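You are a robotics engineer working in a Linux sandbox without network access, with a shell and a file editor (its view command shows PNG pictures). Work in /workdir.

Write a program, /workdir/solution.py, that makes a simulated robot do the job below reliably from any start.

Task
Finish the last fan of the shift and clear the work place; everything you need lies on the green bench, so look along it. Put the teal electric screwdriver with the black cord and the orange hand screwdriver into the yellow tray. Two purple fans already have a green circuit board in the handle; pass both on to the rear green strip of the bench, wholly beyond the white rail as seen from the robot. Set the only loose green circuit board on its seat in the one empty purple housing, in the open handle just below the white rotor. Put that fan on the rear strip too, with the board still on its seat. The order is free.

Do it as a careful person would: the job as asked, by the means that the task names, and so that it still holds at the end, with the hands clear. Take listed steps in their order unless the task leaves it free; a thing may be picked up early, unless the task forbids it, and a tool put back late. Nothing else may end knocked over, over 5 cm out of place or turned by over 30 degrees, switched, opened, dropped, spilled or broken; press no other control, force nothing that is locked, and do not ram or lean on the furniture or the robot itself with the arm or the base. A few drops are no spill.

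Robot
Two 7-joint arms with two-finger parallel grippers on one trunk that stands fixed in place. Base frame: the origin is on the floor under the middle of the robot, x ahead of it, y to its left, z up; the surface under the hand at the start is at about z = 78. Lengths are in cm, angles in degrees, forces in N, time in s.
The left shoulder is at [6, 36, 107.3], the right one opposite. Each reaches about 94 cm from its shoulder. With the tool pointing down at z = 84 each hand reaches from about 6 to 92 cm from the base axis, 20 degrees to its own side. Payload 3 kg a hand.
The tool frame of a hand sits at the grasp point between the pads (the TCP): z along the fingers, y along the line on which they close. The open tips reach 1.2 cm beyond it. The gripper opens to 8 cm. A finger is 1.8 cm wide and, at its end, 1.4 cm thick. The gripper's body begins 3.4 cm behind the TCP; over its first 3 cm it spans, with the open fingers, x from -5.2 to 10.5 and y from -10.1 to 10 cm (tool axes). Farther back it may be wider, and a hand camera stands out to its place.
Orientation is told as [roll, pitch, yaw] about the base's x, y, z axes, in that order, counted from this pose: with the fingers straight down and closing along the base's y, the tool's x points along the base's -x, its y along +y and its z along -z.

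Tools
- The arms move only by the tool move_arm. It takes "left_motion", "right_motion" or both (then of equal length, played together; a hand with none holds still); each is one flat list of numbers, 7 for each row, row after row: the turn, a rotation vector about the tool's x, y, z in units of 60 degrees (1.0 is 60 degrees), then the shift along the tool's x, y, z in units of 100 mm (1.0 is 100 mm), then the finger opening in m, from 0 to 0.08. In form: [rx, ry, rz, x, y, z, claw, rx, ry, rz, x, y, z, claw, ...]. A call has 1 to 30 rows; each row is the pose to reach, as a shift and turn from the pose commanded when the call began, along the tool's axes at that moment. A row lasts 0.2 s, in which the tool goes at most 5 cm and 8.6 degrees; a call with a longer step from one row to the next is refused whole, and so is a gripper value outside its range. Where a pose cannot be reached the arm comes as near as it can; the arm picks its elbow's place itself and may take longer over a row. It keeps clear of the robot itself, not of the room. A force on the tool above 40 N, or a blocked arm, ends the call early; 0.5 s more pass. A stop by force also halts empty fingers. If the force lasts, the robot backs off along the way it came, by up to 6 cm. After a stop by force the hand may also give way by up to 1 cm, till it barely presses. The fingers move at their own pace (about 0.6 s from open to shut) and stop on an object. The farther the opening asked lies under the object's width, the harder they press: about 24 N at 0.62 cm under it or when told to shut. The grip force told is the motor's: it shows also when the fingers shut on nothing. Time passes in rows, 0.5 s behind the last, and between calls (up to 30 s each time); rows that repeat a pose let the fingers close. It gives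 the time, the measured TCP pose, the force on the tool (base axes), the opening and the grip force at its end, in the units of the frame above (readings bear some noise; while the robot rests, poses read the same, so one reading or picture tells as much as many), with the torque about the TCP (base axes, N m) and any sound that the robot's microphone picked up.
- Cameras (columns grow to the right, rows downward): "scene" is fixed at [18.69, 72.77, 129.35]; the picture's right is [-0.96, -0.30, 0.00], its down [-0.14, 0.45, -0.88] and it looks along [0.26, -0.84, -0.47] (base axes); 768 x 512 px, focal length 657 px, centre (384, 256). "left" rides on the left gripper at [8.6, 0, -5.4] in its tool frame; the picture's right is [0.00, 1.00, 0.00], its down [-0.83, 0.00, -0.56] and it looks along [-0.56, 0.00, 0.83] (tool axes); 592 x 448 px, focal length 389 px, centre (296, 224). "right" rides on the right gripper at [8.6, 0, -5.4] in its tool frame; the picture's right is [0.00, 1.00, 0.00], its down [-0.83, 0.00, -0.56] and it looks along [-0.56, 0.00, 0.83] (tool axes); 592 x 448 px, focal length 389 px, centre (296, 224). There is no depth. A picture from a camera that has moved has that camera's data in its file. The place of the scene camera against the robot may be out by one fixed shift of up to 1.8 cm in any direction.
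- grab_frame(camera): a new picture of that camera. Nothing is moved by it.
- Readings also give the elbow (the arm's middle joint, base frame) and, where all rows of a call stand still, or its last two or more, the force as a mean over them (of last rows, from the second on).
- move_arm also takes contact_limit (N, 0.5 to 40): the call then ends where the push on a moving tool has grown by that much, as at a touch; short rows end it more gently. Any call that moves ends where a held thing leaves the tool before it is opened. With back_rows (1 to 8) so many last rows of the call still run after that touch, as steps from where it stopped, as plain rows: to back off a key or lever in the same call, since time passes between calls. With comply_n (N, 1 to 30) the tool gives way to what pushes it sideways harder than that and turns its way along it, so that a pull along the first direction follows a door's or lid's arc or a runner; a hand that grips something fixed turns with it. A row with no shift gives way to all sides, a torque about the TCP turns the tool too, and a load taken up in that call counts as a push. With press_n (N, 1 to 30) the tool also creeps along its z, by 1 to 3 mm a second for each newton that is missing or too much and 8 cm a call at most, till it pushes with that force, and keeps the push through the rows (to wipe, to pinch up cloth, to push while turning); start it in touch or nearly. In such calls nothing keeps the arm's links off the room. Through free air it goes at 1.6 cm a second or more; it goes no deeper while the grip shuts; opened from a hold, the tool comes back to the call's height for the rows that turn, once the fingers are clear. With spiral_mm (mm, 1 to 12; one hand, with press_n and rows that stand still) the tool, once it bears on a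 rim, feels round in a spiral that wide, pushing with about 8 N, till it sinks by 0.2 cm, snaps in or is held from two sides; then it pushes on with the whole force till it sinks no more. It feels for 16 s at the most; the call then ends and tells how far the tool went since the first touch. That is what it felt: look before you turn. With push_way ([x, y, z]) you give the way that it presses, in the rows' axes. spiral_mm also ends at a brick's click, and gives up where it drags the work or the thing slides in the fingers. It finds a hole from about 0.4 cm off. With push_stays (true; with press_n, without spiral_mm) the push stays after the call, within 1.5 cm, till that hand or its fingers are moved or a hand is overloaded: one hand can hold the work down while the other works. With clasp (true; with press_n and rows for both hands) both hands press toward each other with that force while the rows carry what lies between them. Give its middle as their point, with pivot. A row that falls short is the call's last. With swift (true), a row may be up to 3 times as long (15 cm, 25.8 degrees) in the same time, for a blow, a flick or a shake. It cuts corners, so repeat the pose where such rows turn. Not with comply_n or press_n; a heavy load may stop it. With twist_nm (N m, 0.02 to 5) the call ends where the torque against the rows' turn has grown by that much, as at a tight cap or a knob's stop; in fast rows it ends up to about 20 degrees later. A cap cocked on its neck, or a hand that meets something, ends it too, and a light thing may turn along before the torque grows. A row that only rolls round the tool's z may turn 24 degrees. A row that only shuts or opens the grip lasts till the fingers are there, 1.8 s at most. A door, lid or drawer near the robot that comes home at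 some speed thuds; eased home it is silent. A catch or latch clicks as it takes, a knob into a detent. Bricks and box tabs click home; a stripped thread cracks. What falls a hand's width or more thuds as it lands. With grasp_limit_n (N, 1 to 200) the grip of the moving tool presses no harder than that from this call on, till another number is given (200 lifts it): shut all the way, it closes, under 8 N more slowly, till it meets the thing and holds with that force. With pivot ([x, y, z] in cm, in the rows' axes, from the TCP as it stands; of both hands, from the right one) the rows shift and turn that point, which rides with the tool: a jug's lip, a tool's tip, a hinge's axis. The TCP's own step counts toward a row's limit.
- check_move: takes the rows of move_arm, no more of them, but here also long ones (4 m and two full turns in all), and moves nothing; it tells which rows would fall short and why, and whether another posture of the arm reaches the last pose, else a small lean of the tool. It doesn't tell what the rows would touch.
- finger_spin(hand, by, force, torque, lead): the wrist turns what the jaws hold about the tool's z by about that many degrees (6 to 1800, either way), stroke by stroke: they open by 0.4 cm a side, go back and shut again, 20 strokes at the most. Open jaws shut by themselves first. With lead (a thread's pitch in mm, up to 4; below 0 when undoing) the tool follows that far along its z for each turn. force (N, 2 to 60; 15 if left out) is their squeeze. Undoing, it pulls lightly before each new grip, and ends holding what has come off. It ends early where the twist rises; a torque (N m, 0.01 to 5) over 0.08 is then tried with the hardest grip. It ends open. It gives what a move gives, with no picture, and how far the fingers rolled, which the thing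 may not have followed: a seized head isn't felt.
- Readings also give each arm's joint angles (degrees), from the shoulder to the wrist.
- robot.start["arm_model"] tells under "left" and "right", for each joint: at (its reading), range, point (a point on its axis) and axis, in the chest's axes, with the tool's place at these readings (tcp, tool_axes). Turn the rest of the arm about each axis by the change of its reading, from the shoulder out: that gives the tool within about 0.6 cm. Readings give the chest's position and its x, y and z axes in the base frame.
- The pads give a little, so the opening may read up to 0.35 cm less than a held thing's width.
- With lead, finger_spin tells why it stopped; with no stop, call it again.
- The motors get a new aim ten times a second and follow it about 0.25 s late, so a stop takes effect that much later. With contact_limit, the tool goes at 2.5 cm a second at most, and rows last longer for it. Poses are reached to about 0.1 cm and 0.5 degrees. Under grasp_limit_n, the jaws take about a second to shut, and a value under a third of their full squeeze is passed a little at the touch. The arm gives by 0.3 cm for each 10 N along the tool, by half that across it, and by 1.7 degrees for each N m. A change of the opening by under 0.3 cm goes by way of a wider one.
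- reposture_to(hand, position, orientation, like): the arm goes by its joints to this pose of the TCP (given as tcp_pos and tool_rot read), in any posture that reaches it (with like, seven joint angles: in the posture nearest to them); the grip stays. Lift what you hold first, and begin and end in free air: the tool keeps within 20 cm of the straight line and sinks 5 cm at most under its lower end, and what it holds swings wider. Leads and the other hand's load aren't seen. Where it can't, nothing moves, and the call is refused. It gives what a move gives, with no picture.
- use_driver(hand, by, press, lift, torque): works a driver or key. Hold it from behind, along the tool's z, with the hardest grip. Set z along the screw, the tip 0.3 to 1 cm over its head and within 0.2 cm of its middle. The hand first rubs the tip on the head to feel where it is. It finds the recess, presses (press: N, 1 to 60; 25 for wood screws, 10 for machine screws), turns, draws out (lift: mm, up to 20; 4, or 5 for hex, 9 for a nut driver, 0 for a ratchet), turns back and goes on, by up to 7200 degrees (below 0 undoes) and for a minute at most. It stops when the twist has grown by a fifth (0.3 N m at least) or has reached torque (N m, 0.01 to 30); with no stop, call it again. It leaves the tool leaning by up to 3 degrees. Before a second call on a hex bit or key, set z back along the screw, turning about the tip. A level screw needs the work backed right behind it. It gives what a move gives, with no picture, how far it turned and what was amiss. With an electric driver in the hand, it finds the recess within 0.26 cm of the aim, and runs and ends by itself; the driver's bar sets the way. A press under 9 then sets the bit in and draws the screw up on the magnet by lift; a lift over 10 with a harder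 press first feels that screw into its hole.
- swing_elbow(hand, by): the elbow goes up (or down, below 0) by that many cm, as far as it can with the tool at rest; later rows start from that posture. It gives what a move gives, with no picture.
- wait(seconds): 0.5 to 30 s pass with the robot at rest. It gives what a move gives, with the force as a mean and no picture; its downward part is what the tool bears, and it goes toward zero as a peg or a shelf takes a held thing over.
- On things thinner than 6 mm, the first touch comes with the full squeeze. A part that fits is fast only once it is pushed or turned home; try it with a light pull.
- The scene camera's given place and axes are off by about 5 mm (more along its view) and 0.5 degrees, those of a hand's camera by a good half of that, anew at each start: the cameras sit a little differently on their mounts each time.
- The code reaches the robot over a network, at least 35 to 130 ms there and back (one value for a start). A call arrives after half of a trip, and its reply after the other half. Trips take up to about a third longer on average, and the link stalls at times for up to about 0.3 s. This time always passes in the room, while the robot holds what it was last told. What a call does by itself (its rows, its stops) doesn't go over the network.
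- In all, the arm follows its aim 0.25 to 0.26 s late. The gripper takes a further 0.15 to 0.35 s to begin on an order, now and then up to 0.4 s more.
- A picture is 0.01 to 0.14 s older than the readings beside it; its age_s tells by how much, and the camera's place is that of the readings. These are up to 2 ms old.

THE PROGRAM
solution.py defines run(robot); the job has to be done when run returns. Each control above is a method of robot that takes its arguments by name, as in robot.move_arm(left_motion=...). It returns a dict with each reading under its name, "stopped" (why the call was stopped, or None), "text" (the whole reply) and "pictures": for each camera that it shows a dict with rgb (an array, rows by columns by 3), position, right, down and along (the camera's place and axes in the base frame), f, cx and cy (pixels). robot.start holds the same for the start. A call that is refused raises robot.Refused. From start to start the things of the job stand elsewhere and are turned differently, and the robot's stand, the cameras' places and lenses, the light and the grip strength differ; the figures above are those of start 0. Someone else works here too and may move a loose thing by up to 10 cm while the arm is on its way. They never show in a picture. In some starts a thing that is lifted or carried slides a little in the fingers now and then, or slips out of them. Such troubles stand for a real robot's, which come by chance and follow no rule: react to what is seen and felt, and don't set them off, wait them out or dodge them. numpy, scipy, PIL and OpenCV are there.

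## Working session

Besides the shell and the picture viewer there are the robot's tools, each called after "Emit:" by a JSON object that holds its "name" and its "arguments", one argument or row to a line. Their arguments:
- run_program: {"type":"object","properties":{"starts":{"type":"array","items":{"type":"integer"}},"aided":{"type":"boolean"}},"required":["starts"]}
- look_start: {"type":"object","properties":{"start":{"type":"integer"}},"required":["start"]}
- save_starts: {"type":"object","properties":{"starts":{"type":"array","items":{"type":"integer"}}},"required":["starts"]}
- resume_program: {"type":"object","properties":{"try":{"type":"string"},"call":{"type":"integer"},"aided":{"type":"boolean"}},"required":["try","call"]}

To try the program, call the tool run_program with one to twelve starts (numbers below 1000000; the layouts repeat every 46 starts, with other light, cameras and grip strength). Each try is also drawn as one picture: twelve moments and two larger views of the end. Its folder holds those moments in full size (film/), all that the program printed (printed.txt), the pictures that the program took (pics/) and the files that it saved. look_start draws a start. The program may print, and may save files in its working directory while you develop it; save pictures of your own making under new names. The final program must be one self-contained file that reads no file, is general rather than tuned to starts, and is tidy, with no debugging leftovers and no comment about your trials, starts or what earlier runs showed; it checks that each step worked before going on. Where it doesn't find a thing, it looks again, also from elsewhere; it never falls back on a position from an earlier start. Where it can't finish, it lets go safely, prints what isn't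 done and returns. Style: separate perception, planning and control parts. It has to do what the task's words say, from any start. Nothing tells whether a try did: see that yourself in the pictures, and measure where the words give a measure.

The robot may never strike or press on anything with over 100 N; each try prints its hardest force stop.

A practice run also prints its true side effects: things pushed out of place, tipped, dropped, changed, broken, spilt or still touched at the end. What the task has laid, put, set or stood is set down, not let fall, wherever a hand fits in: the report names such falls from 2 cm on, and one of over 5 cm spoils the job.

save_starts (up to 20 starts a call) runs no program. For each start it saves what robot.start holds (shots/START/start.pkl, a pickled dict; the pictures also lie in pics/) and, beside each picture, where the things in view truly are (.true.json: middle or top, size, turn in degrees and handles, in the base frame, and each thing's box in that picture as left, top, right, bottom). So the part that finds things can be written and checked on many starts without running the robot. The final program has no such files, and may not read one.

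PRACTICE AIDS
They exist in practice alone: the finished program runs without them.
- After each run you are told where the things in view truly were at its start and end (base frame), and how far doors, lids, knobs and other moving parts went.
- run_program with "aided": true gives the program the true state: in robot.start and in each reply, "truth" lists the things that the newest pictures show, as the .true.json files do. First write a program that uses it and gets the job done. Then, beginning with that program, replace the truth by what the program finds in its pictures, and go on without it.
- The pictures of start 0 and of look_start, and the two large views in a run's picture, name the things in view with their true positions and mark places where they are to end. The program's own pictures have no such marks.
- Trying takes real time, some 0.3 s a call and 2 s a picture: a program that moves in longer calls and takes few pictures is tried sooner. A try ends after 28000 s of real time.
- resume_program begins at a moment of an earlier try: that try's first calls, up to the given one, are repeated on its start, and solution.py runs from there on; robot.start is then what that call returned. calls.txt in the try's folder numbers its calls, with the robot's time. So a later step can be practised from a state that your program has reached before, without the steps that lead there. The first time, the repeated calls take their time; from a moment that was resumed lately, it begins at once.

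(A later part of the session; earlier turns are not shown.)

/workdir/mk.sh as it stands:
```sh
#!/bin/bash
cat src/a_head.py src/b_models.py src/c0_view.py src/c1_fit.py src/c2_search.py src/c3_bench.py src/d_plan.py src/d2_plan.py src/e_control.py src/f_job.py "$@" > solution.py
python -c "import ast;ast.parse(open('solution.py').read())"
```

```bash
cd /workdir; cat src/d_plan.py src/d2_plan.py src/e_control.py
```

```text
# ----------------------------------------------------------------------------------------------
# Planning
# ----------------------------------------------------------------------------------------------

class Kinematics:
    """One arm's reach, with its elbow up."""
    MARGINS = np.array([10.0, 10.0, 10.0, 6.0, 10.0, 10.0, 10.0])
    LEAST_ELBOW_BEND = 45.0
    WRIST = np.array([0.0, 0.0, 28.0])
    SHOULDER_RADIUS = 20.0

    def __init__(self, start, side):
        model = start["arm_model"][side]
        chest, axes = np.array(start["chest position"], float), np.array(start["chest axes"], float)
        self.side, self.sense = side, 1.0 if side == "right" else -1.0
        self.zero = np.array(model["at"], float)
        self.limits = np.array(model["range"], float)
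        self.points = np.array(model["point"]) @ axes + chest
        self.axes = np.array(model["axis"]) @ axes
        self.tcp = np.array(model["tcp"]) @ axes + chest
        self.tool_axes = (np.array(model["tool_axes"]) @ axes).T
        self.shoulder, self.other_shoulder = self.points[0], self.points[0] * [1.0, -1.0, 1.0]

    def chain(self, joints):
        """A point on each joint's axis, the axes, and the tool's place and axes."""
        turns = Rotation.from_rotvec(self.axes * (joints - self.zero)[:, None], degrees=True).as_matrix()
        rot, shift, points, axes = np.eye(3), np.zeros(3), [], []
        for point, axis, turn in zip(self.points, self.axes, turns):
            points.append(rot @ point + shift)
            axes.append(rot @ axis)
            shift = shift + rot @ (point - turn @ point)
            rot = rot @ turn
        return np.array(points), np.array(axes), rot @ self.tcp + shift, rot @ self.tool_axes

    def is_wound(self, joints, tool):
        """Whether the shoulder has turned over, or the elbow has sunk far under its planned place."""
        planned = self.inverse(tool)
        return planned is not None and (abs(joints[2]) > 65.0 or self.chain(planned)[0][3, 2] - self.chain(joints)[0][3, 2] > 7.0)

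    def azimuth(self, pos):
        return np.degrees(np.arctan2(pos[1] - self.shoulder[1], pos[0] - self.shoulder[0]))

    def unwound(self, tool):
        """The same pose, with its yaw counted the way round that the last joint can go."""
        middle = self.azimuth(tool.pos) - self.sense * self.limits[6].mean()
        return replace(tool, yaw=middle + wrap(tool.yaw - middle))

    def inverse(self, tool):
        azimuth, axes = self.azimuth(tool.pos), tool.tool_axes
        last = self.sense * (azimuth - self.unwound(tool).yaw)
        joints = np.array([self.sense * azimuth, 10.0, 0.0, 115.0, 0.0, 75.0, last])
        for _ in range(25):
            points, hinges, tcp, rot = self.chain(joints)
            error = np.r_[(tool.pos - tcp) / 30.0, Rotation.from_matrix(axes @ rot.T).as_rotvec()]
            if np.linalg.norm(error) < 2e-3:
                return joints
            jacobian = np.vstack([np.cross(hinges, tcp - points).T / 30.0, hinges.T])
            jacobian[:, 2] = 0.0
            step = jacobian.T @ np.linalg.solve(jacobian @ jacobian.T + 1e-3 * np.eye(6), error)
            joints = joints + np.degrees(step) * min(1.0, 0.4 / np.abs(step).max())
        return None

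    def slack(self, *tools):
        """The least room, in degrees, that any joint has left at these poses; below 0 if out of reach."""
        least = np.inf
        for tool in tools:
            joints = self.inverse(tool)
            if joints is None or np.linalg.norm(tool.world(self.WRIST)[:2] - self.other_shoulder[:2]) < self.SHOULDER_RADIUS:
                return -90.0
            room = np.minimum(joints - self.limits[:, 0], self.limits[:, 1] - joints) - self.MARGINS
            least = min(least, room.min(), joints[3] - self.LEAST_ELBOW_BEND)
            if least < 0:
                break
        return least

    def swing(self, start, goal, step, turn):
        """Poses from start to goal along which the joints turn evenly, and never sink below both ends."""
        first, last = self.inverse(start), self.inverse(goal)
        if first is None or last is None:
            return straight(start, goal, step, turn)
        floor, count = min(start.pos[2], goal.pos[2]), 1
        while True:
            places = [self.chain(first + (last - first) * k / count)[2:] for k in range(1, count)]
            poses = [Pose.of([*tcp[:2], max(tcp[2], floor)], axes @ TOOL_DOWN) for tcp, axes in places] + [goal]
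            longest = max(max(distance(a, b) / step, turn_between(a, b) / turn) for a, b in zip([start] + poses, poses))
            longest = max(longest, abs(last[6] - first[6]) / count / 90.0)
            if longest <= 1.0:
                return poses
            count = int(count * longest) + 1


def straight(start, goal, step, turn):
    """Evenly spaced poses on the straight line from start to goal."""
    change = Rotation.from_matrix(start.rot.T @ goal.rot).as_rotvec()
    count = int(max(distance(start, goal) / step, turn_between(start, goal) / turn)) + 1
    return [Pose.of(start.pos + (goal.pos - start.pos) * k / count, start.rot @ Rotation.from_rotvec(change * k / count).as_matrix())
            for k in range(1, count + 1)]


def viewpoint(target, span, yaw, slant=0.0):
    """The tool pose whose camera looks at a point, slant degrees off the vertical."""
    tool = pose(0, 0, 0, yaw, CAMERA_LEAN - slant)
    return tool.shifted(np.asarray(target) - tool.tool_axes @ (CAMERA_OFFSET + CAMERA_AXIS * span))


def lift_needed(underside, tool, obstacles, beside, above):
    """How far the tool must rise till each point is that far beside or above every obstacle."""
    points = tool.world(underside[:, :3])
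    over = gaps(points, obstacles) - underside[:, 3:] < beside
    return float(np.max((obstacles[:, 3] + above - points[:, 2:])[over], initial=0.0))


def board_by_corner(x, y, z, pitch, roll):
    """The board's pose in the fan's frame, told by its lower corner beside the USB socket."""
    return pose(x, y, z, 0.0, pitch, roll) @ pose(-1.61, 1.42, 0.1)


def way(*steps):
    return [board_by_corner(*step) for step in steps]


# Two leads arch over the seat. The board dives between them, slides under one, and sidesteps the other.
WAY_IN = way((0.2, -2.0, 5.5, 30, 8), (0.2, -2.0, 3.8, 30, 8))
UNDER_LEAD = way((0.2, -2.0, 3.3, 30, 8), (0.75, -2.0, 3.13, 25, 8), (1.5, -2.05, 3.12, 20, 8))
PAST_LEAD = way((1.5, -2.05, 3.65, 15, 0), (2.15, -2.6, 3.8, 12, 0), (2.15, -2.6, 3.8, -4, 0))
OVER_WALL, OVER_SEAT = way((1.83, -2.12, 3.8, -5, 0), (1.83, -2.12, 3.55, 0, 0))
# From over the seat, its corner dips between the ribs and feels for one of them; then it is laid flat.
WAY_DOWN = way((1.83, -2.08, 3.5, 5, 8), (1.83, -2.08, 3.17, 5, 8), (1.86, -2.29, 3.16, 5, 8), (1.86, -2.28, 3.15, 0, 0),
               (1.83, -2.18, 3.14, 0, 0))


@dataclass(frozen=True)
class Transfer:
    side: str
    grip: Grip
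    goal: Pose


class Planner:
    """Chooses hands, grips, places and paths."""
    RAIL_MARGIN = 3.0

    def __init__(self, reaches, bench):
        self.reaches, self.bench = reaches, bench
        self.failures = Counter()
        self.missed = {side: [] for side in reaches}

    def forget_failures(self, thing):
        self.failures = Counter({key: count for key, count in self.failures.items() if key[0] is not thing})

    def can_stand(self, side, tool, gap, obstacles, slack=0.0):
        return (lift_needed(hand_underside(gap), tool, obstacles, 0.3, 0.3) == 0.0
                and all(distance(tool, missed) > 4.0 or turn_between(tool, missed) > 25.0 for missed in self.missed[side])
                and self.reaches[side].slack(tool, tool.at_height(max(tool.pos[2], TRAVEL_Z))) > slack)

    def viewpoint(self, sides, target, span, yaw, slant):
        """The hand and pose that come nearest to the view asked for."""
        obstacles = self.bench.obstacles()
        for more_slant, slack in ((0.0, 8.0), (0.0, 0.0), (15.0, 0.0), (30.0, 0.0)):
            for side in sides:
                for turn in (0, 20, -20, 40, -40, 60, -60, 90, -90, 120, -120, 150, -150, 180):
                    tool = viewpoint(target, span, yaw + turn, slant + more_slant)
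                    if self.can_stand(side, tool.raised(-1.0), WIDE_OPEN, obstacles, slack):
                        return side, tool
        return None, None

    def holds(self, thing, grips, slack=0.0):
        """The hands and grips that can take a thing from where it lies, be that on the open fan."""
        obstacles = self.bench.obstacles(thing, self.bench.open_fan if self.bench.is_on_fan(thing) else None)
        return [(side, grip) for side in self.reaches for grip in grips
                if self.can_stand(side, thing.pose @ grip.pose, grip.opening, obstacles, slack)]

    def carry_path(self, side, thing, grip, start, end, bow=0.0):
        """Tool poses from above start to above end, bowed to one side, each no higher than it has to be; None if out of reach."""
        reach = self.reaches[side]
        start, end = reach.unwound(replace(start, pitch=end.pitch, roll=end.roll)), reach.unwound(end)
        count = int(max(np.hypot(distance(start, end), np.pi * bow) / 1.9, abs(end.yaw - start.yaw) / 4.0)) + 2
        low, aside = min(start.pos[2], end.pos[2]), np.cross(UP, end.pos - start.pos)
        bows = np.outer(np.sin(np.linspace(0.0, np.pi, count)), aside * bow / max(np.linalg.norm(aside), 1e-6))
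        path = [pose(*values).shifted(shift).at_height(low) for values, shift in zip(np.linspace(start.values, end.values, count), bows)]
        load = np.c_[grip.pose.local(thing.model.underside[:, :3]), thing.model.underside[:, 3]]
        underside = np.vstack([hand_underside(grip.width), load])
        whole_bench = [0.0, 0.0, np.inf, BENCH_Z + thing.model.carry_height - 0.6]
        obstacles = np.vstack([self.bench.obstacles(thing), whole_bench])
        lifts = ndimage.maximum_filter1d([lift_needed(underside, tool, obstacles, 0.6, 0.6) for tool in path], 5)
        path = [tool.raised(lift) for tool, lift in zip(path, lifts)]
        return path if reach.slack(*path[::4]) > (3.0 if bow else -3.0) else None

    def safest_path(self, side, thing, grip, start, end):
        """The carry path that passes over other things least, and stays well on the bench; None if out of reach."""
        def risk(path):
            centres = np.array([(tool @ grip.pose.inverse()).pos for tool in path])
            room = self.bench.room(centres)
            near_edge = np.sum(room < min(room[0], room[-1], 8.0) - 1.0)
            lifted = np.sum(centres[:, 2] > BENCH_Z + thing.model.rest.pos[2] + thing.model.carry_height + 0.7)
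            return 0.15 * len(path) + lifted + 2.0 * near_edge

        paths = [self.carry_path(side, thing, grip, start, end, bow) for bow in (0.0, -6.0, 6.0, -12.0, 12.0, -19.0, 19.0)]
        return min(filter(None, paths), key=risk, default=None)

    def transfer(self, thing, grips, goals, serves=lambda: True, slack=0.0):
        """The shortest, lowest way to bring a thing to a goal at which serves() holds; None if there is none."""
        def effort(goal):
            return 0.1 * distance(start, goal) + 0.02 * abs(wrap(goal.yaw - start.yaw))

        def is_useful(goal):
            with thing.supposed_at(goal):
                return serves()

        start, obstacles = thing.pose, self.bench.obstacles(thing)
        holds = [(side, grip) for side, grip in self.holds(thing, grips, slack) if self.failures[thing, side, grip] < 2]
        best, least = None, np.inf
        for goal in sorted(goals, key=effort) if holds else ():
            if effort(goal) + 2.0 * thing.model.carry_height + grips[0].pose.pos[2] > least:
                break
            fitting = [(side, grip) for side, grip in holds if self.can_stand(side, goal @ grip.pose, grip.opening, obstacles, slack)]
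            for side, grip in fitting if fitting and is_useful(goal) else ():
                path = self.carry_path(side, thing, grip, start @ grip.pose, goal @ grip.pose)
                if path:
                    lift = np.array([tool.pos[2] for tool in path]) - (goal @ grip.pose).pos[2]
                    cost = (effort(goal) + lift.max() + lift.mean() + 0.02 * abs(path[-1].yaw - path[0].yaw)
                            + grip.pose.pos[2] + 5.0 * self.failures[thing, side, grip])
                    if cost < least:
                        best, least = Transfer(side, grip, goal), cost
        return best

    def relocation(self, thing, serves=lambda: True):
        """A transfer to a bare place at which serves() holds."""
        spots = self.work_spots(thing)
        return next(filter(None, (self.transfer(thing, grips, spots, serves) for grips in thing.model.grips)), None)

    def vacant(self, thing, spots, margin):
        """Those spots at which the thing keeps a margin from all others."""
        obstacles = self.bench.obstacles(thing)
        return [spot for spot, discs in zip(spots, map(thing.discs_at, spots))
                if (gaps(discs, obstacles) - discs[:, 2:3]).min(initial=np.inf) > margin]

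    def bare(self, thing, spots, margin):
        """Those spots at which the thing lies on bare bench, with a margin from all others."""
        return self.vacant(thing, [spot for spot, discs in zip(spots, map(thing.discs_at, spots))
                                   if (self.bench.room(discs) - discs[:, 2]).min() > 0.6 * margin], margin)

    def tray_spots(self, driver):
        """A screwdriver's places in the tray or, should the other one be in the way, places near them."""
        spots = [self.bench.tray.pose @ pose(0, 0, 0, turn) @ spot for turn in (0.0, 180.0) for spot in TRAY_LAYOUT[driver.model]]
        nearby = [spot @ pose(x, y, 0.0, turn) for spot in spots for x in (-0.7, 0.0, 0.7) for y in range(-3, 4) for turn in range(-12, 13, 4)]
        return self.vacant(driver, spots, 0.8) or self.vacant(driver, nearby, 0.3)

    def rear_spots(self, fan):
        spots = [self.bench.rail @ pose(0.0, y, 0.0, yaw) for y in np.arange(-50.0, 50.0, 2.0) for yaw in np.arange(0.0, 360.0, 30.0)]
        spots = [spot.shifted(self.bench.rail.rot[:, 0] * (self.RAIL_MARGIN - self.bench.past_rail(fan.discs_at(spot)).min()))
                 for spot in spots]
        return self.bare(fan, spots, 2.5)

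    def work_spots(self, thing):
        """Bare places on the robot's side of the rail."""
        steps = np.arange(-45.0, 45.1, 3.0)
        points = np.array([(x, y) for x in steps for y in steps]) + thing.pose.pos[:2]
        spots = [pose(x, y, BENCH_Z, thing.pose.yaw + turn) @ thing.model.rest
                 for x, y in points[self.bench.room(points) > 1.0] for turn in (0, 30, -30, 75, -75, 180)]
        return self.bare(thing, [spot for spot in spots if self.bench.short_of_rail(thing.discs_at(spot)).min() > 2.0], 1.5)

    def delivery(self, thing, goals):
        """A transfer to one of the goals or, if no good grip allows one, to a place from which one can be made."""
        best, *others = thing.model.grips
        return goals and (self.transfer(thing, best, goals) or self.transfer(thing, others[0], goals)
                          or self.relocation(thing, lambda: self.transfer(thing, best, goals, slack=3.0)))

    def seating_sides(self, slack=0.0):
        """The hands that can take the board and seat it in the open fan, as both lie."""
        board, fan, grip = self.bench.board, self.bench.open_fan, SOCKET_GRIPS[0]
        if self.bench.touches_rail(fan.discs[:1]):
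            return []
        obstacles = self.bench.obstacles(board, fan)
        tools = [fan.pose @ step @ grip.pose for step in (WAY_IN[0], UNDER_LEAD[0], PAST_LEAD[1], WAY_DOWN[1], WAY_DOWN[3])]
        return [side for side, _ in self.holds(board, [grip], slack)
                if all(self.can_stand(side, tool, grip.opening, obstacles, slack) for tool in tools)
                and self.carry_path(side, board, grip, board.pose @ grip.pose, tools[0])]

    def seating_aid(self):
        """The thing to move, and its transfer, so that one hand can then seat the board, or the board be moved."""
        board, fan = self.bench.board, self.bench.open_fan
        with fan.supposed_at(None):
            board_lies_well = self.holds(board, SOCKET_GRIPS[:1], 3.0)
        if board_lies_well:
            return fan, self.relocation(fan, lambda: self.seating_sides(3.0))
        if self.holds(board, BOARD.grips[0]):
            return board, self.relocation(board, lambda: self.holds(board, SOCKET_GRIPS[:1], 5.0))
        return fan, self.relocation(fan, lambda: self.holds(board, BOARD.grips[0], 3.0))


# ----------------------------------------------------------------------------------------------
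# Control
# ----------------------------------------------------------------------------------------------

class Trouble(Exception):
    """A step did not go as planned."""


class Slipped(Trouble):
    """The held thing left the fingers."""


class Touched(Trouble):
    """The hand met something."""


class FellShort(Trouble):
    """The arm's posture kept it from a pose."""


class Arm:
    """Moves one hand, and keeps track of where it was told to be (aim) and where it is (tool)."""
    ROWS_A_CALL = 20
    TOUCH = 5.0
    FREE_Z = BENCH_Z + 24.0

    def __init__(self, robot, side):
        self.robot, self.side = robot, side
        self.kinematics = Kinematics(robot.start, side)
        self.mount, self.mount_support = np.zeros(6), 0.0
        self.opening, self.held_width = WIDE_OPEN, 0.0
        self.read(robot.start)
        self.aim = self.tool

    def read(self, reply):
        roll, pitch, yaw = reply[f"{self.side}_tool_rot"]
        self.tool = pose(*reply[f"{self.side}_tcp_pos"], yaw, pitch, roll)
        self.width = reply[f"{self.side}_gripper_width"]
        self.force = float(np.linalg.norm(reply[f"{self.side}_wrist_force"]))
        self.joints = np.array(reply[f"{self.side}_joint angles"], float)
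        return reply

    def order(self, control, **arguments):
        try:
            return self.read(control(**arguments))["stopped"] or ""
        except self.robot.Refused as refusal:
            raise Trouble(f"a move was refused: {refusal}") from refusal

    def picture(self):
        """A new view; until the camera is well calibrated, its sight of the open fingers serves for that too."""
        picture = self.robot.grab_frame(camera=self.side)["pictures"][self.side]
        if self.mount_support < 0.92 and self.width > WIDE_OPEN - 0.05:
            mount, support = mount_from_fingers(picture, self.tool)
            if support > self.mount_support:
                self.mount[:], self.mount_support = mount, support
        return View(picture, self.tool, self.width, self.mount)

    def play(self, poses, **limits):
        """Run through poses that lie one row apart."""
        for first in range(0, len(poses), self.ROWS_A_CALL):
            part, axes, rows = poses[first:first + self.ROWS_A_CALL], self.aim.tool_axes, []
            for tool in part:
                turn = Rotation.from_matrix(axes.T @ tool.tool_axes).as_rotvec(degrees=True)
                rows += [*(turn / 60.0), *((tool.pos - self.aim.pos) @ axes / 10.0), self.opening / 100.0]
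            stopped = self.order(self.robot.move_arm, **{f"{self.side}_motion": [float(v) for v in rows]}, **limits)
            arrived = not stopped and distance(self.tool, part[-1]) < 1.0 and turn_between(self.tool, part[-1]) < 5.0
            self.aim = part[-1] if arrived else self.tool
            if "left the tool" in stopped or self.width < 0.5 * self.held_width - 0.05:
                self.held_width = 0.0
                raise Slipped("the held thing left the fingers")
            if stopped:
                raise Touched(stopped)
            if not arrived:
                raise FellShort(f"the {self.side} arm fell short")

    def move(self, *goals, step=4.0, turn=7.5, **limits):
        """Go through the goals in straight lines."""
        poses = [self.aim]
        for goal in goals:
            poses += straight(poses[-1], goal, step, turn)
        self.play(poses[1:], **limits)

    def swing(self, goal, step=4.0, turn=7.5):
        """Rise over all things, swing over to above the goal, and sink to it."""
        start, end = (tool.at_height(max(tool.pos[2], TRAVEL_Z)) for tool in (self.aim, goal))
        self.play(straight(self.aim, start, step, turn) + self.kinematics.swing(start, end, step, turn)
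                  + straight(end, goal, step, turn))

    def travel(self, goal):
        """Bring the empty hand to a pose, with the arm in about the posture that the plans count on."""
        with suppress(FellShort):
            self.swing(goal)
            if not self.kinematics.is_wound(self.joints, goal):
                return
        with suppress(Trouble):
            self.unwind(goal.at_height(max(goal.pos[2], self.FREE_Z)))
        self.swing(goal)

    def unwind(self, goal):
        """Rise into free air and go to a pose by the joints, in the posture that the plans count on."""
        joints = self.kinematics.inverse(goal)
        if joints is not None:
            with suppress(FellShort):
                self.move(self.aim.at_height(max(self.aim.pos[2], self.FREE_Z)))
            self.order(self.robot.reposture_to, hand=self.side, position=goal.pos.tolist(),
                       orientation=[float(goal.roll), float(goal.pitch), float(goal.yaw)], like=joints.tolist())
            self.aim = self.tool

    def settle(self, goal, within=0.06, tries=3):
        """Take out what is left between the measured pose and the goal."""
        for _ in range(tries):
            if distance(self.tool, goal) < within and turn_between(self.tool, goal) < 10.0 * within:
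                return
            if self.force > self.TOUCH:
                raise Touched("the hand bears on something")
            turned = goal.rot @ self.tool.rot.T @ self.aim.rot
            self.play([Pose.of(self.aim.pos + goal.pos - self.tool.pos, turned)] * 2)

    def fingers(self, opening, force=200):
        """Open or shut the fingers and wait till they stand."""
        self.opening = opening
        for _ in range(4):
            before = self.width
            self.play([self.aim] * 4, grasp_limit_n=force)
            if min(abs(self.width - opening), abs(self.width - before)) < 0.1:
                return

    def take(self, tool, grip):
        """Sink from above onto a grip and shut the fingers."""
        self.move(tool.backed(0.45), contact_limit=self.TOUCH)
        self.settle(tool.backed(0.45))
        self.move(tool, step=0.15)
        self.settle(tool)
        self.fingers(0.0, grip.force)
        if abs(self.width - grip.width) > 0.28 * grip.width:
            raise Trouble(f"the fingers met {self.width:.1f} cm instead of {grip.width:.1f} cm")
        self.held_width = self.width

    def carry(self, path):
        self.move(path[0], step=1.0, turn=4.5)
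        self.move(*path[1:], step=2.0, turn=4.5)

    def set_down(self, tool, leeway):
        """Sink till the held thing rests, let go and rise clear of it; it may rest leeway cm higher than planned."""
        with suppress(Touched):
            self.move(tool, contact_limit=self.TOUCH)
        if self.tool.pos[2] - tool.pos[2] > leeway:
            raise Touched("the held thing met something on its way down")
        self.release()

    def release(self, by=RELEASE):
        self.held_width = 0.0
        self.fingers(min(WIDE_OPEN, self.width + by))
        self.move(self.aim.raised(3.0), step=0.5)
```

```bash
cd /workdir; cat src/f_job.py; cat dev_log.py dev_drop.py dev_seat.py; cat ed.py
```

```text
# ----------------------------------------------------------------------------------------------
# The job
# ----------------------------------------------------------------------------------------------

class Unseen(Trouble):
    """A picture does not show what it should."""


class Impasse(Trouble):
    """A chore cannot go on as things lie."""


class Job:
    """Each chore looks first, does the next thing that is missing, and is done only when a look shows it."""
    ROUNDS, TRIES = 4, 7
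    HOVER = 5.0
    # Tool poses of the left hand from which the bench is surveyed; the right hand mirrors them.
    TOURS = (((40, 44, 116, 0, 20), (40, 13, 116, 0, 20), (62, 25, 112, 0, 0)),
             ((50, 52, 112, 15, 30), (34, 28, 110, 0, 25), (50, 4, 110, -15, 30), (70, 12, 110, -15, 10)))
    PARKED = (42, 58, 112, 0, 0)

    def __init__(self, robot):
        self.arms = {side: Arm(robot, side) for side in ("right", "left")}
        self.bench = Bench()
        self.planner = Planner({side: arm.kinematics for side, arm in self.arms.items()}, self.bench)
        self.busy = self.arms["right"]
        self.load = self.hold = None
        self.finely_calibrated = set()
        self.done = {}

    @staticmethod
    def mirrored(side, station):
        sense = 1 if side == "left" else -1
        return pose(*np.multiply(station, (1, sense, 1, sense, 1)))

    def park(self):
        self.busy.opening = WIDE_OPEN
        self.busy.travel(self.mirrored(self.busy.side, self.PARKED))

    def use(self, side):
        """One hand works at a time, with the other out of its way."""
        if side != self.busy.side:
            self.park()
            self.busy = self.arms[side]
        return self.busy

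    def tour(self, stations):
        views = []
        for side in sorted(self.arms, key=lambda side: side != self.busy.side):
            arm = self.use(side)
            arm.opening = WIDE_OPEN
            for station in stations:
                with suppress(FellShort):
                    arm.travel(self.mirrored(side, station))
                views.append(arm.picture())
        return views

    def look(self, target, span, yaw, slant=0.0, side=None):
        sides = [side] if side else sorted(self.arms, key=lambda side: side != self.busy.side)
        for _ in range(3):
            side, tool = self.planner.viewpoint(sides, target, span, yaw, slant)
            if side is None:
                break
            arm = self.use(side)
            arm.opening = WIDE_OPEN
            try:
                arm.travel(tool)
                return arm.picture()
            except FellShort:
                self.planner.missed[side].append(tool)
        raise Impasse("no camera gets a view of it")

    def guesses(self, thing):
        """Where a thing may lie: where it last was, then what a wider look shows, then what whole tours show."""
        if thing.pose is not None:
            last = thing.pose
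            yield last
            yield from self.bench.candidates(thing, [self.look(last.pos, 36.0, self.busy.aim.yaw)])
        for stations in self.TOURS:
            yield from self.bench.candidates(thing, self.tour(stations))

    def find(self, thing, side=None):
        """Look closely at a thing, to know its pose; gives that view."""
        model = thing.model
        for guess in self.guesses(thing):
            yaw = guess.yaw + (90.0 if thing in self.bench.drivers else 0.0)
            yaw += 180.0 * (model is BOARD or abs(wrap(yaw - self.busy.aim.yaw)) > 90.0)
            view = self.look(thing.middle_at(guess), model.span, yaw, side=side)
            fit = self.bench.fit_near(thing, view, guess)
            if fit and thing in self.bench.drivers and self.bench.may_lean(thing, fit.pose):
                slanted = [self.look(thing.middle_at(fit.pose), model.span, yaw + turn, 25.0) for turn in (0.0, 180.0)]
                fit = fit_leaning_driver(model, [view, *slanted], fit.pose)
            if fit and fit.support > model.least_support:
                thing.pose = fit.pose
                return view
        thing.pose = None
        raise Impasse(f"the {model.name} is nowhere to be seen")

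    def survey(self):
        bench, views = self.bench, []
        self.use("left")
        for stations in self.TOURS:
            views += self.tour(stations)
            bench.read(views)
            if bench.rail and all(thing.pose for thing in (*bench.large, bench.board)):
                break
        if bench.rail is None:
            raise Impasse("the white rail is nowhere to be seen")
        scores = [emptiness(self.find(fan), fan.pose) for fan in bench.fans]
        bench.open_fan = bench.fans[int(np.argmax(scores))]
        with suppress(Impasse):
            self.find(bench.board)
        return True

    def pick(self, thing, side, grip):
        arm, tool = self.use(side), thing.pose @ grip.pose
        arm.opening = grip.opening
        try:
            arm.travel(tool.backed(self.HOVER))
            if not thing.still_in(arm.picture()):
                raise Trouble(f"the {thing.model.name} is no longer where it was")
            arm.take(tool, grip)
        except Trouble:
            self.planner.failures[thing, side, grip] += 1
            raise
        self.load = (thing, grip, tool)
        self.planner.forget_failures(thing)
        return arm

    def carry(self, end):
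        thing, grip, _ = self.load
        path = self.planner.safest_path(self.busy.side, thing, grip, self.busy.aim, end)
        if path is None:
            raise Trouble(f"the {thing.model.name} cannot be carried there")
        self.busy.carry([path[0].at_height(max(path[0].pos[2], self.busy.aim.pos[2])), *path[1:]])

    def put_down(self, tool, leeway=np.inf):
        thing, grip, _ = self.load
        self.busy.set_down(tool, leeway)
        thing.pose, self.load = tool @ grip.pose.inverse(), None

    def bring(self, thing, transfer):
        if not transfer:
            raise Impasse(f"no hand has a way to move the {thing.model.name}")
        self.pick(thing, transfer.side, transfer.grip)
        self.carry(transfer.goal @ transfer.grip.pose)
        self.put_down(transfer.goal @ transfer.grip.pose, leeway=1.2)

    def give_back(self):
        """Put the load back where it came from or, failing that, down where it is."""
        origin = self.load[2]
        try:
            self.carry(origin)
        except Slipped:
            raise
        except Trouble:
            origin = self.busy.aim.at_height(origin.pos[2])
        self.put_down(origin)

    def recover(self, trouble):
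        """Leave the hand empty, clear and in a good posture."""
        arm = self.busy
        if self.load and not isinstance(trouble, Slipped):
            with suppress(Trouble):
                self.give_back()
        if self.load:
            thing, grip, _ = self.load
            place, self.load = arm.tool @ grip.pose.inverse(), None
            thing.pose = pose(*place.pos[:2], BENCH_Z, place.yaw) @ thing.model.rest
        with suppress(Trouble):
            arm.release()
        if isinstance(trouble, FellShort):
            with suppress(Trouble):
                arm.unwind(self.mirrored(arm.side, self.PARKED))

    def stow(self, driver, other):
        """A screwdriver is stowed when it lies wholly in the tray, and leaves room there for the other."""
        bench, planner = self.bench, self.planner
        view = self.find(bench.tray)
        self.find(driver)
        for place in bench.candidates(other, [view])[:1]:
            if other.pose is None or not is_near(place, other.pose, 1.5, 10.0):
                other.pose = place
        if bench.in_tray(driver.discs) and (other.pose is None or bench.in_tray(other.discs) or planner.tray_spots(other)):
            return True
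        self.bring(driver, planner.delivery(driver, planner.tray_spots(driver))
                   or (bench.may_lean(driver, driver.pose) and planner.relocation(driver)))
        return False

    def pass_on(self, fan):
        self.find(fan)
        if self.bench.past_rail(fan.discs).min() > 1.3:
            return True
        self.bring(fan, self.planner.delivery(fan, self.planner.rear_spots(fan)))
        return False

    def pass_on_last_fan(self):
        if not self.done["board onto its seat"]:
            raise Impasse("its board is not seated")
        return self.pass_on(self.bench.open_fan)

    def calibrate_finely(self, side):
        """Views of the open fan from all sides correct a camera well enough for seating the board."""
        fan, arm = self.bench.open_fan, self.arms[side]
        if side in self.finely_calibrated:
            return
        views = [self.look(fan.pose.world([0.0, -0.5, 3.0]), 16.0, fan.pose.yaw + turn, slant, side)
                 for turn, slant in ((180, 0), (90, 25), (0, 0), (-90, 25))]
        before = arm.mount.copy()
        fit = mount_from_fan(views, fan.pose)
        if fit.support < 0.7:
            arm.mount[:] = before
            raise Trouble("the views of the fan do not agree")
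        fan.pose, arm.mount_support = fit.pose, 1.0
        self.finely_calibrated.add(side)

    def board_views(self, side):
        board = self.bench.board.pose
        return [self.look(board.pos, 14.0, board.yaw + turn, 35.0, side) for turn in (130.0, 230.0)]

    def measure_loose_board(self, side):
        board = self.bench.board
        fit = fit_tilted_board([self.find(board, side), *self.board_views(side)], board.pose)
        if fit.support < 0.6:
            raise Trouble("the views of the board do not agree")
        board.pose = fit.pose

    def measure_board_on_fan(self, top_view):
        """The poses of the open fan and of the board on it, from the same views."""
        board, fan = self.bench.board, self.bench.open_fan
        views = [top_view, *(self.look(board.pose.pos, 15.0, fan.pose.yaw + turn, 25.0) for turn in (90.0, 180.0))]
        fan.pose = fit_outline(FAN_SHELL, views, fan.pose, LEVEL).pose
        board.pose = fit_tilted_board(views, board.pose).pose

    def sight(self):
        """With the board held over the fan: measure both anew; gives the view and the board's pose in the fan's frame."""
        fan, view = self.bench.open_fan, self.busy.picture()
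        hold, place = board_in_hand(view, self.hold), fan_under_hand(view, fan.pose)
        if hold is None or place is None:
            raise Unseen("the held board or the fan under it is not where it should be")
        self.hold, fan.pose = hold, place.at_height(max(place.pos[2], BENCH_Z - 0.05))
        return view, place.inverse() @ view.tool @ hold.inverse()

    def guide(self, places, step):
        """Take the held board through places in the fan's frame."""
        for place in places:
            tool = self.bench.open_fan.pose @ place @ self.hold
            self.busy.move(tool, step=step, turn=2.0)
            self.busy.settle(tool, 0.05, 2)

    def dive(self):
        """Bring the held board from above the fan to under the motor's lead."""
        for place in WAY_IN:
            self.guide([place], 0.4)
            self.sight()
        self.load = None
        for lift in (0.0, -0.06, 0.06):
            self.guide([place.raised(lift) for place in UNDER_LEAD], 0.25)
            view, board = self.sight()
            if lead_crosses(view, (self.bench.open_fan.pose @ board).world(BEHIND_SOCKET)):
                return

    def line_up(self):
        """Bring the held board to just over the seat; while it is off to one side, it stays above the wall."""
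        for _ in range(6):
            board = self.sight()[1]
            if is_near(board, OVER_SEAT, 0.1, 1.5):
                return
            self.guide([OVER_WALL if board.pos[0] - OVER_SEAT.pos[0] > 0.12 else OVER_SEAT], 0.1)

    def lower_onto_seat(self):
        """With the held board under the leads: line it up and lower it, till a look shows it between the ribs."""
        for attempt in range(4):
            with suppress(Touched, Unseen):
                if attempt:
                    self.guide([OVER_SEAT], 0.1)
                self.line_up()
                self.guide(WAY_DOWN, 0.1)
                if is_seated(self.sight()[1], gap=0.2):
                    return

    def seat_board(self, side, under_lead):
        board, fan, grip = self.bench.board, self.bench.open_fan, SOCKET_GRIPS[0]
        arm, self.hold = self.pick(board, side, grip), grip.pose
        arm.move(arm.aim.raised(0.3 if under_lead else 1.0), step=0.3)
        arm.fingers(0.0, 2.0 * grip.force)
        if under_lead:
            self.load = None
            self.sight()
        else:
            self.carry(fan.pose @ replace(WAY_IN[0], pitch=0.0, roll=0.0) @ self.hold)
            self.dive()
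        self.guide([*PAST_LEAD, OVER_WALL], 0.25)
        self.lower_onto_seat()
        arm.release(0.4)

    def fit_board(self):
        board, fan = self.bench.board, self.bench.open_fan
        view = self.find(fan)
        on_fan = board_on_fan(view, fan)
        if on_fan:
            board.pose = on_fan
            self.measure_board_on_fan(view)
            if is_seated(fan.pose.inverse() @ board.pose):
                return True
        else:
            self.find(board)
        sides = self.planner.seating_sides()
        if not sides:
            self.bring(*self.planner.seating_aid())
            return False
        side = min(sides, key=lambda side: (self.planner.failures[board, side, SOCKET_GRIPS[0]] // 2,
                                            side not in self.finely_calibrated, side != self.busy.side))
        if on_fan and (side != self.busy.side or side not in self.finely_calibrated):
            self.calibrate_finely(side)
            self.use(side)
            return False
        self.calibrate_finely(side)
        if not on_fan:
            self.measure_loose_board(side)
        self.seat_board(side, distance(board.pose, fan.pose @ SEAT) < 1.0 and lead_crosses(view, board.pose.world(UNDER_MOTOR_LEAD)))
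        return False

    def pursue(self, name, chore):
        """Repeat a chore till a look shows it done; tells whether it was done already."""
        self.done[name] = False
        for attempt in range(self.TRIES):
            try:
                if chore():
                    self.done[name] = True
                    return attempt == 0
            except Impasse as impasse:
                print(f"{name}: {impasse}")
                break
            except Trouble as trouble:
                print(f"{name}: {trouble}")
                self.recover(trouble)
        return False

    def chores(self):
        bench = self.bench
        finished = [fan for fan in bench.fans if fan is not bench.open_fan]
        finished.sort(key=lambda fan: -fan.pose.pos[1])
        return {
            "first finished fan onto the rear strip": lambda: self.pass_on(finished[0]),
            "second finished fan onto the rear strip": lambda: self.pass_on(finished[1]),
            "board onto its seat": self.fit_board,
            "last fan onto the rear strip": self.pass_on_last_fan,
            "hand screwdriver into the tray": lambda: self.stow(*bench.drivers),
            "electric screwdriver into the tray": lambda: self.stow(*bench.drivers[::-1]),
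        }

    def work(self):
        """Go round the chores till one whole round finds them all done."""
        self.pursue("survey of the bench, and with it the whole job", self.survey)
        chores = self.chores() if self.bench.open_fan else {}
        for _ in range(self.ROUNDS):
            if all([self.pursue(name, chore) for name, chore in chores.items()]):
                break
        try:
            self.park()
        except Trouble as trouble:
            self.recover(trouble)


def run(robot):
    job = Job(robot)
    job.work()
    left_over = [name for name, done in job.done.items() if not done]
    print("Not done: " + "; ".join(left_over) if left_over else "All done.")


import pickle as _pk, time as _time, traceback as _tb
_LOG=open('log.txt','w'); _T0=_time.time(); _N=[0]; _TR={}
def log(*a): print('%4.0f'%(_time.time()-_T0),*a,file=_LOG,flush=True)
def fmt(p):
    if isinstance(p,Pose): return '(%.2f %.2f %.2f|%.1f %.1f %.1f)'%(*p.pos,p.yaw,p.pitch,p.roll)
    if isinstance(p,Fit): return 'fit%.2f'%p.support+fmt(p.pose)
    if isinstance(p,Thing): return p.model.name+(fmt(p.pose) if p.pose else '?')
    if isinstance(p,Grip): return 'g'+fmt(p.pose)
    if isinstance(p,Transfer): return f'{p.side} {fmt(p.grip)} -> {fmt(p.goal)}'
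    if isinstance(p,View): return 'v%s'%getattr(p,'n','')
    if isinstance(p,(list,tuple)): return '['+' '.join(fmt(q) for q in p[:3])+(f' ..{len(p)}]' if len(p)>3 else ']')
    if isinstance(p,float): return '%.2f'%p
    if isinstance(p,(Arm,Job,Bench,Planner)): return getattr(p,'side','')
    if isinstance(p,Model): return p.name
    if isinstance(p,np.ndarray): return ''
    if callable(p): return ''
    return str(p)
def _trace(owner,name,before=False):
    f=getattr(owner,name) if owner else globals()[name]
    def g(*a,**k):
        t=' '.join(fmt(x) for x in a)
        if before: log('>',name,t)
        try: r=f(*a,**k)
        except Exception as e:
            log(' !',name,type(e).__name__,str(e)[:150]); raise
        if not before: log('  ',name,t,'=>',fmt(r))
        return r
    setattr(owner,name,g) if owner else globals().__setitem__(name,g)
_pic=Arm.picture
def _picture(arm):
    grab=arm.robot.grab_frame; got=[]
    class R:
        def grab_frame(s,**k): got.append(grab(**k)); return got[0]
    rob=arm.robot; arm.robot=R()
    try: v=_pic(arm)
    finally: arm.robot=rob
    p=got[0]['pictures'][arm.side]; _N[0]+=1; v.n=_N[0]
    d={k:np.array(p[k]) for k in ['position','right','down','along','f','cx','cy']}
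    d.update(jpg=cv2.imencode('.png',np.asarray(p['rgb']))[1],truth=got[0].get('truth'),side=arm.side,width=arm.width,tool=[*arm.tool.pos,arm.tool.yaw,arm.tool.pitch,arm.tool.roll],mount=arm.mount.copy())
    _pk.dump(d,open('v%d.pkl'%_N[0],'wb'))
    return v
Arm.picture=_picture
_rel=Arm.release
def _release(arm,*a):
    log('   release at',fmt(arm.tool),'w',arm.width,'F',arm.force.__round__(1)); _rel(arm,*a)
Arm.release=_release
_car=Arm.carry
def _carry(arm,path):
    log('   carry n',len(path),'z %.1f..%.1f'%(min(p.pos[2] for p in path),max(p.pos[2] for p in path)),'mid',path[len(path)//2].pos.round().tolist(),'w',arm.width); _car(arm,path)
Arm.carry=_carry
_si=Thing.still_in
def _still(th,v):
    f=fit_outline(th.model.edges,[v],th.pose); log('   still',fmt(v),'%.2f'%f.support,fmt(th.pose.inverse()@f.pose)); return _si(th,v)
Thing.still_in=_still
_cf=Bench.fit_near
def _confirm(b,th,v,g):
    r=_cf(b,th,v,g); log('   confirm',fmt(v),th.model.name,fmt(r),'moved %.1f'%(distance(g,r.pose) if r else -1)); return r
Bench.fit_near=_confirm
_uw=Arm.unwind
def _unwind(arm,g):
    log('   unwind',arm.side,fmt(g),arm.joints.round().astype(int).tolist())
    try: _uw(arm,g)
    except Trouble as e: log('   unwind failed',str(e)[:200]); raise
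Arm.unwind=_unwind
_rec=Job.recover
def _recover(job,t):
    log('   TROUBLE',type(t).__name__,str(t)[:140],fmt(job.busy.tool),job.busy.joints.round().astype(int).tolist()); _rec(job,t)
Job.recover=_recover
_seated=is_seated
def is_seated(b,**k):
    r=_seated(b,**k); log('   seated',r,fmt(SEAT.inverse()@b)); return r
_sg=Job.sight
def _sight(job):
    f0=job.bench.open_fan.pose
    r=_sg(job); log('   sight v%d'%_N[0],'corner',fmt(r[1]@pose(1.61,-1.42,-0.1)),'hold',fmt(job.hold),'fan',fmt(f0.inverse()@job.bench.open_fan.pose)); return r
Job.sight=_sight
_br=Job.bring
def _bring(job,th,t):
    b=job.bench; _pk.dump(dict(poses=[None if t.pose is None else t.pose.values for t in (*b.large,b.board)],rail=b.rail.values,top=b.top,free=b.free_space,open=b.fans.index(b.open_fan),start={k:v for k,v in job.busy.robot.start.items() if k in ('arm_model','chest position','chest axes')}),open('b%d.pkl'%_N[0],'wb'))
    return _br(job,th,t)
Job.bring=_bring
for _n in ('pursue','bring','seat_board'): _trace(Job,_n,True)
for _n in ('emptiness','lead_crosses','fit_leaning_driver','fit_leaning_fan','board_on_fan','fit_tilted_board','mount_from_fan'): _trace(None,_n)
_run=run
def run(robot):
    try: _run(robot)
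    except Exception: log(_tb.format_exc()); raise
    log('end')

_rng=np.random.default_rng()
_DROPS={}
_jc=Job.carry
def _dropping(job,end):
    thing,grip,_=job.load; arm=job.busy
    k=_DROPS[thing]=_DROPS.get(thing,0)+1
    path=job.planner.safest_path(arm.side,thing,grip,arm.aim,end)
    if k>_NDROP.get(thing.model.name,0) or path is None: return _jc(job,end)
    ok=[]
    for i,t in enumerate(path):
        d=thing.discs_at(t@grip.pose.inverse())
        if thing.model is FAN: hit=job.bench.touches_rail(np.c_[d[:1,:2],[2.0],[0]]) and i>0
        elif thing.model is BOARD: hit=i>1
        else: hit=(gaps(d,job.bench.obstacles(thing))-d[:,2:3]).min()<-1 and not job.bench.in_tray(d)
        if hit: ok.append(i)
    if not ok: _DROPS[thing]-=1; return _jc(job,end)
    i=max(int(_rng.choice(ok)),1)
    arm.carry([path[0].at_height(max(path[0].pos[2],arm.aim.pos[2])),*path[1:i+1]])
    log('   DROP',thing.model.name,fmt(arm.tool@grip.pose.inverse()))
    arm.held_width=0.0; arm.opening=min(8.0,arm.width+1.5)
    try: arm.play([arm.aim]*4)
    except Trouble: pass
    raise Slipped('forced')
Job.carry=_dropping
_NDROP={'fan':1,'hand screwdriver':2,'electric screwdriver':2}
_ch=Job.chores
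Job.chores=lambda job:{k:v for k,v in _ch(job).items() if not k.startswith(('board','last'))}
Job.ROUNDS=1
_ch=Job.chores
Job.chores=lambda job:{k:v for k,v in _ch(job).items() if k.startswith('board')}
Job.ROUNDS=1; Job.TRIES=4
def sub(f,a,b,n=1):
    f='/workdir/src/'+f+'.py'
    s=open(f).read(); assert s.count(a)>=1,(f,a); open(f,'w').write(s.replace(a,b) if n==0 else s.replace(a,b,n))
def between(f,a,b,new):
    f='/workdir/src/'+f+'.py'
    s=open(f).read(); i=s.index(a); j=s.index(b,i) if b else len(s); open(f,'w').write(s[:i]+new+s[j:])
```

```bash
cd /workdir; ./mk.sh dev_log.py; wc -l solution.py; cat lg.sh; cat sg.py | head -30; ls runs | tail -5; df -h . | tail -1
```

```text
1826 solution.py
#!/bin/bash
# lg.sh run pattern starts...
r=$1; p=$2; shift; shift
for s in "$@"; do echo "== $s"; grep -E "$p" runs/${r}_start$s/log.txt | cut -c1-${W:-170}; done
import sys,re
r=sys.argv[1]
for s in sys.argv[2:]:
    print('==',s)
    for l in open(f'runs/{r}_start{s}/log.txt'):
        m=re.search(r'sight (v\d+) corner \((.*?)\) hold \((.*?)\|(.*?)\) fan \((.*?)\|(\S+)',l)
        if m: print(m[1],m[2],'H',m[3].split()[0],m[3].split()[2],*m[4].split()[1:],'F',m[5],m[6])
        elif 'lead_cr' in l: print('  lead',l.split()[-1])
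        elif re.search('seated|TROUBLE|> seat_board|unwind',l): print('  ',l[5:].strip()[:130])
032_start4
033_start0
033_start11
033_start2
033_start7
/dev/vda        252G  3.6G   78G   5% /
```

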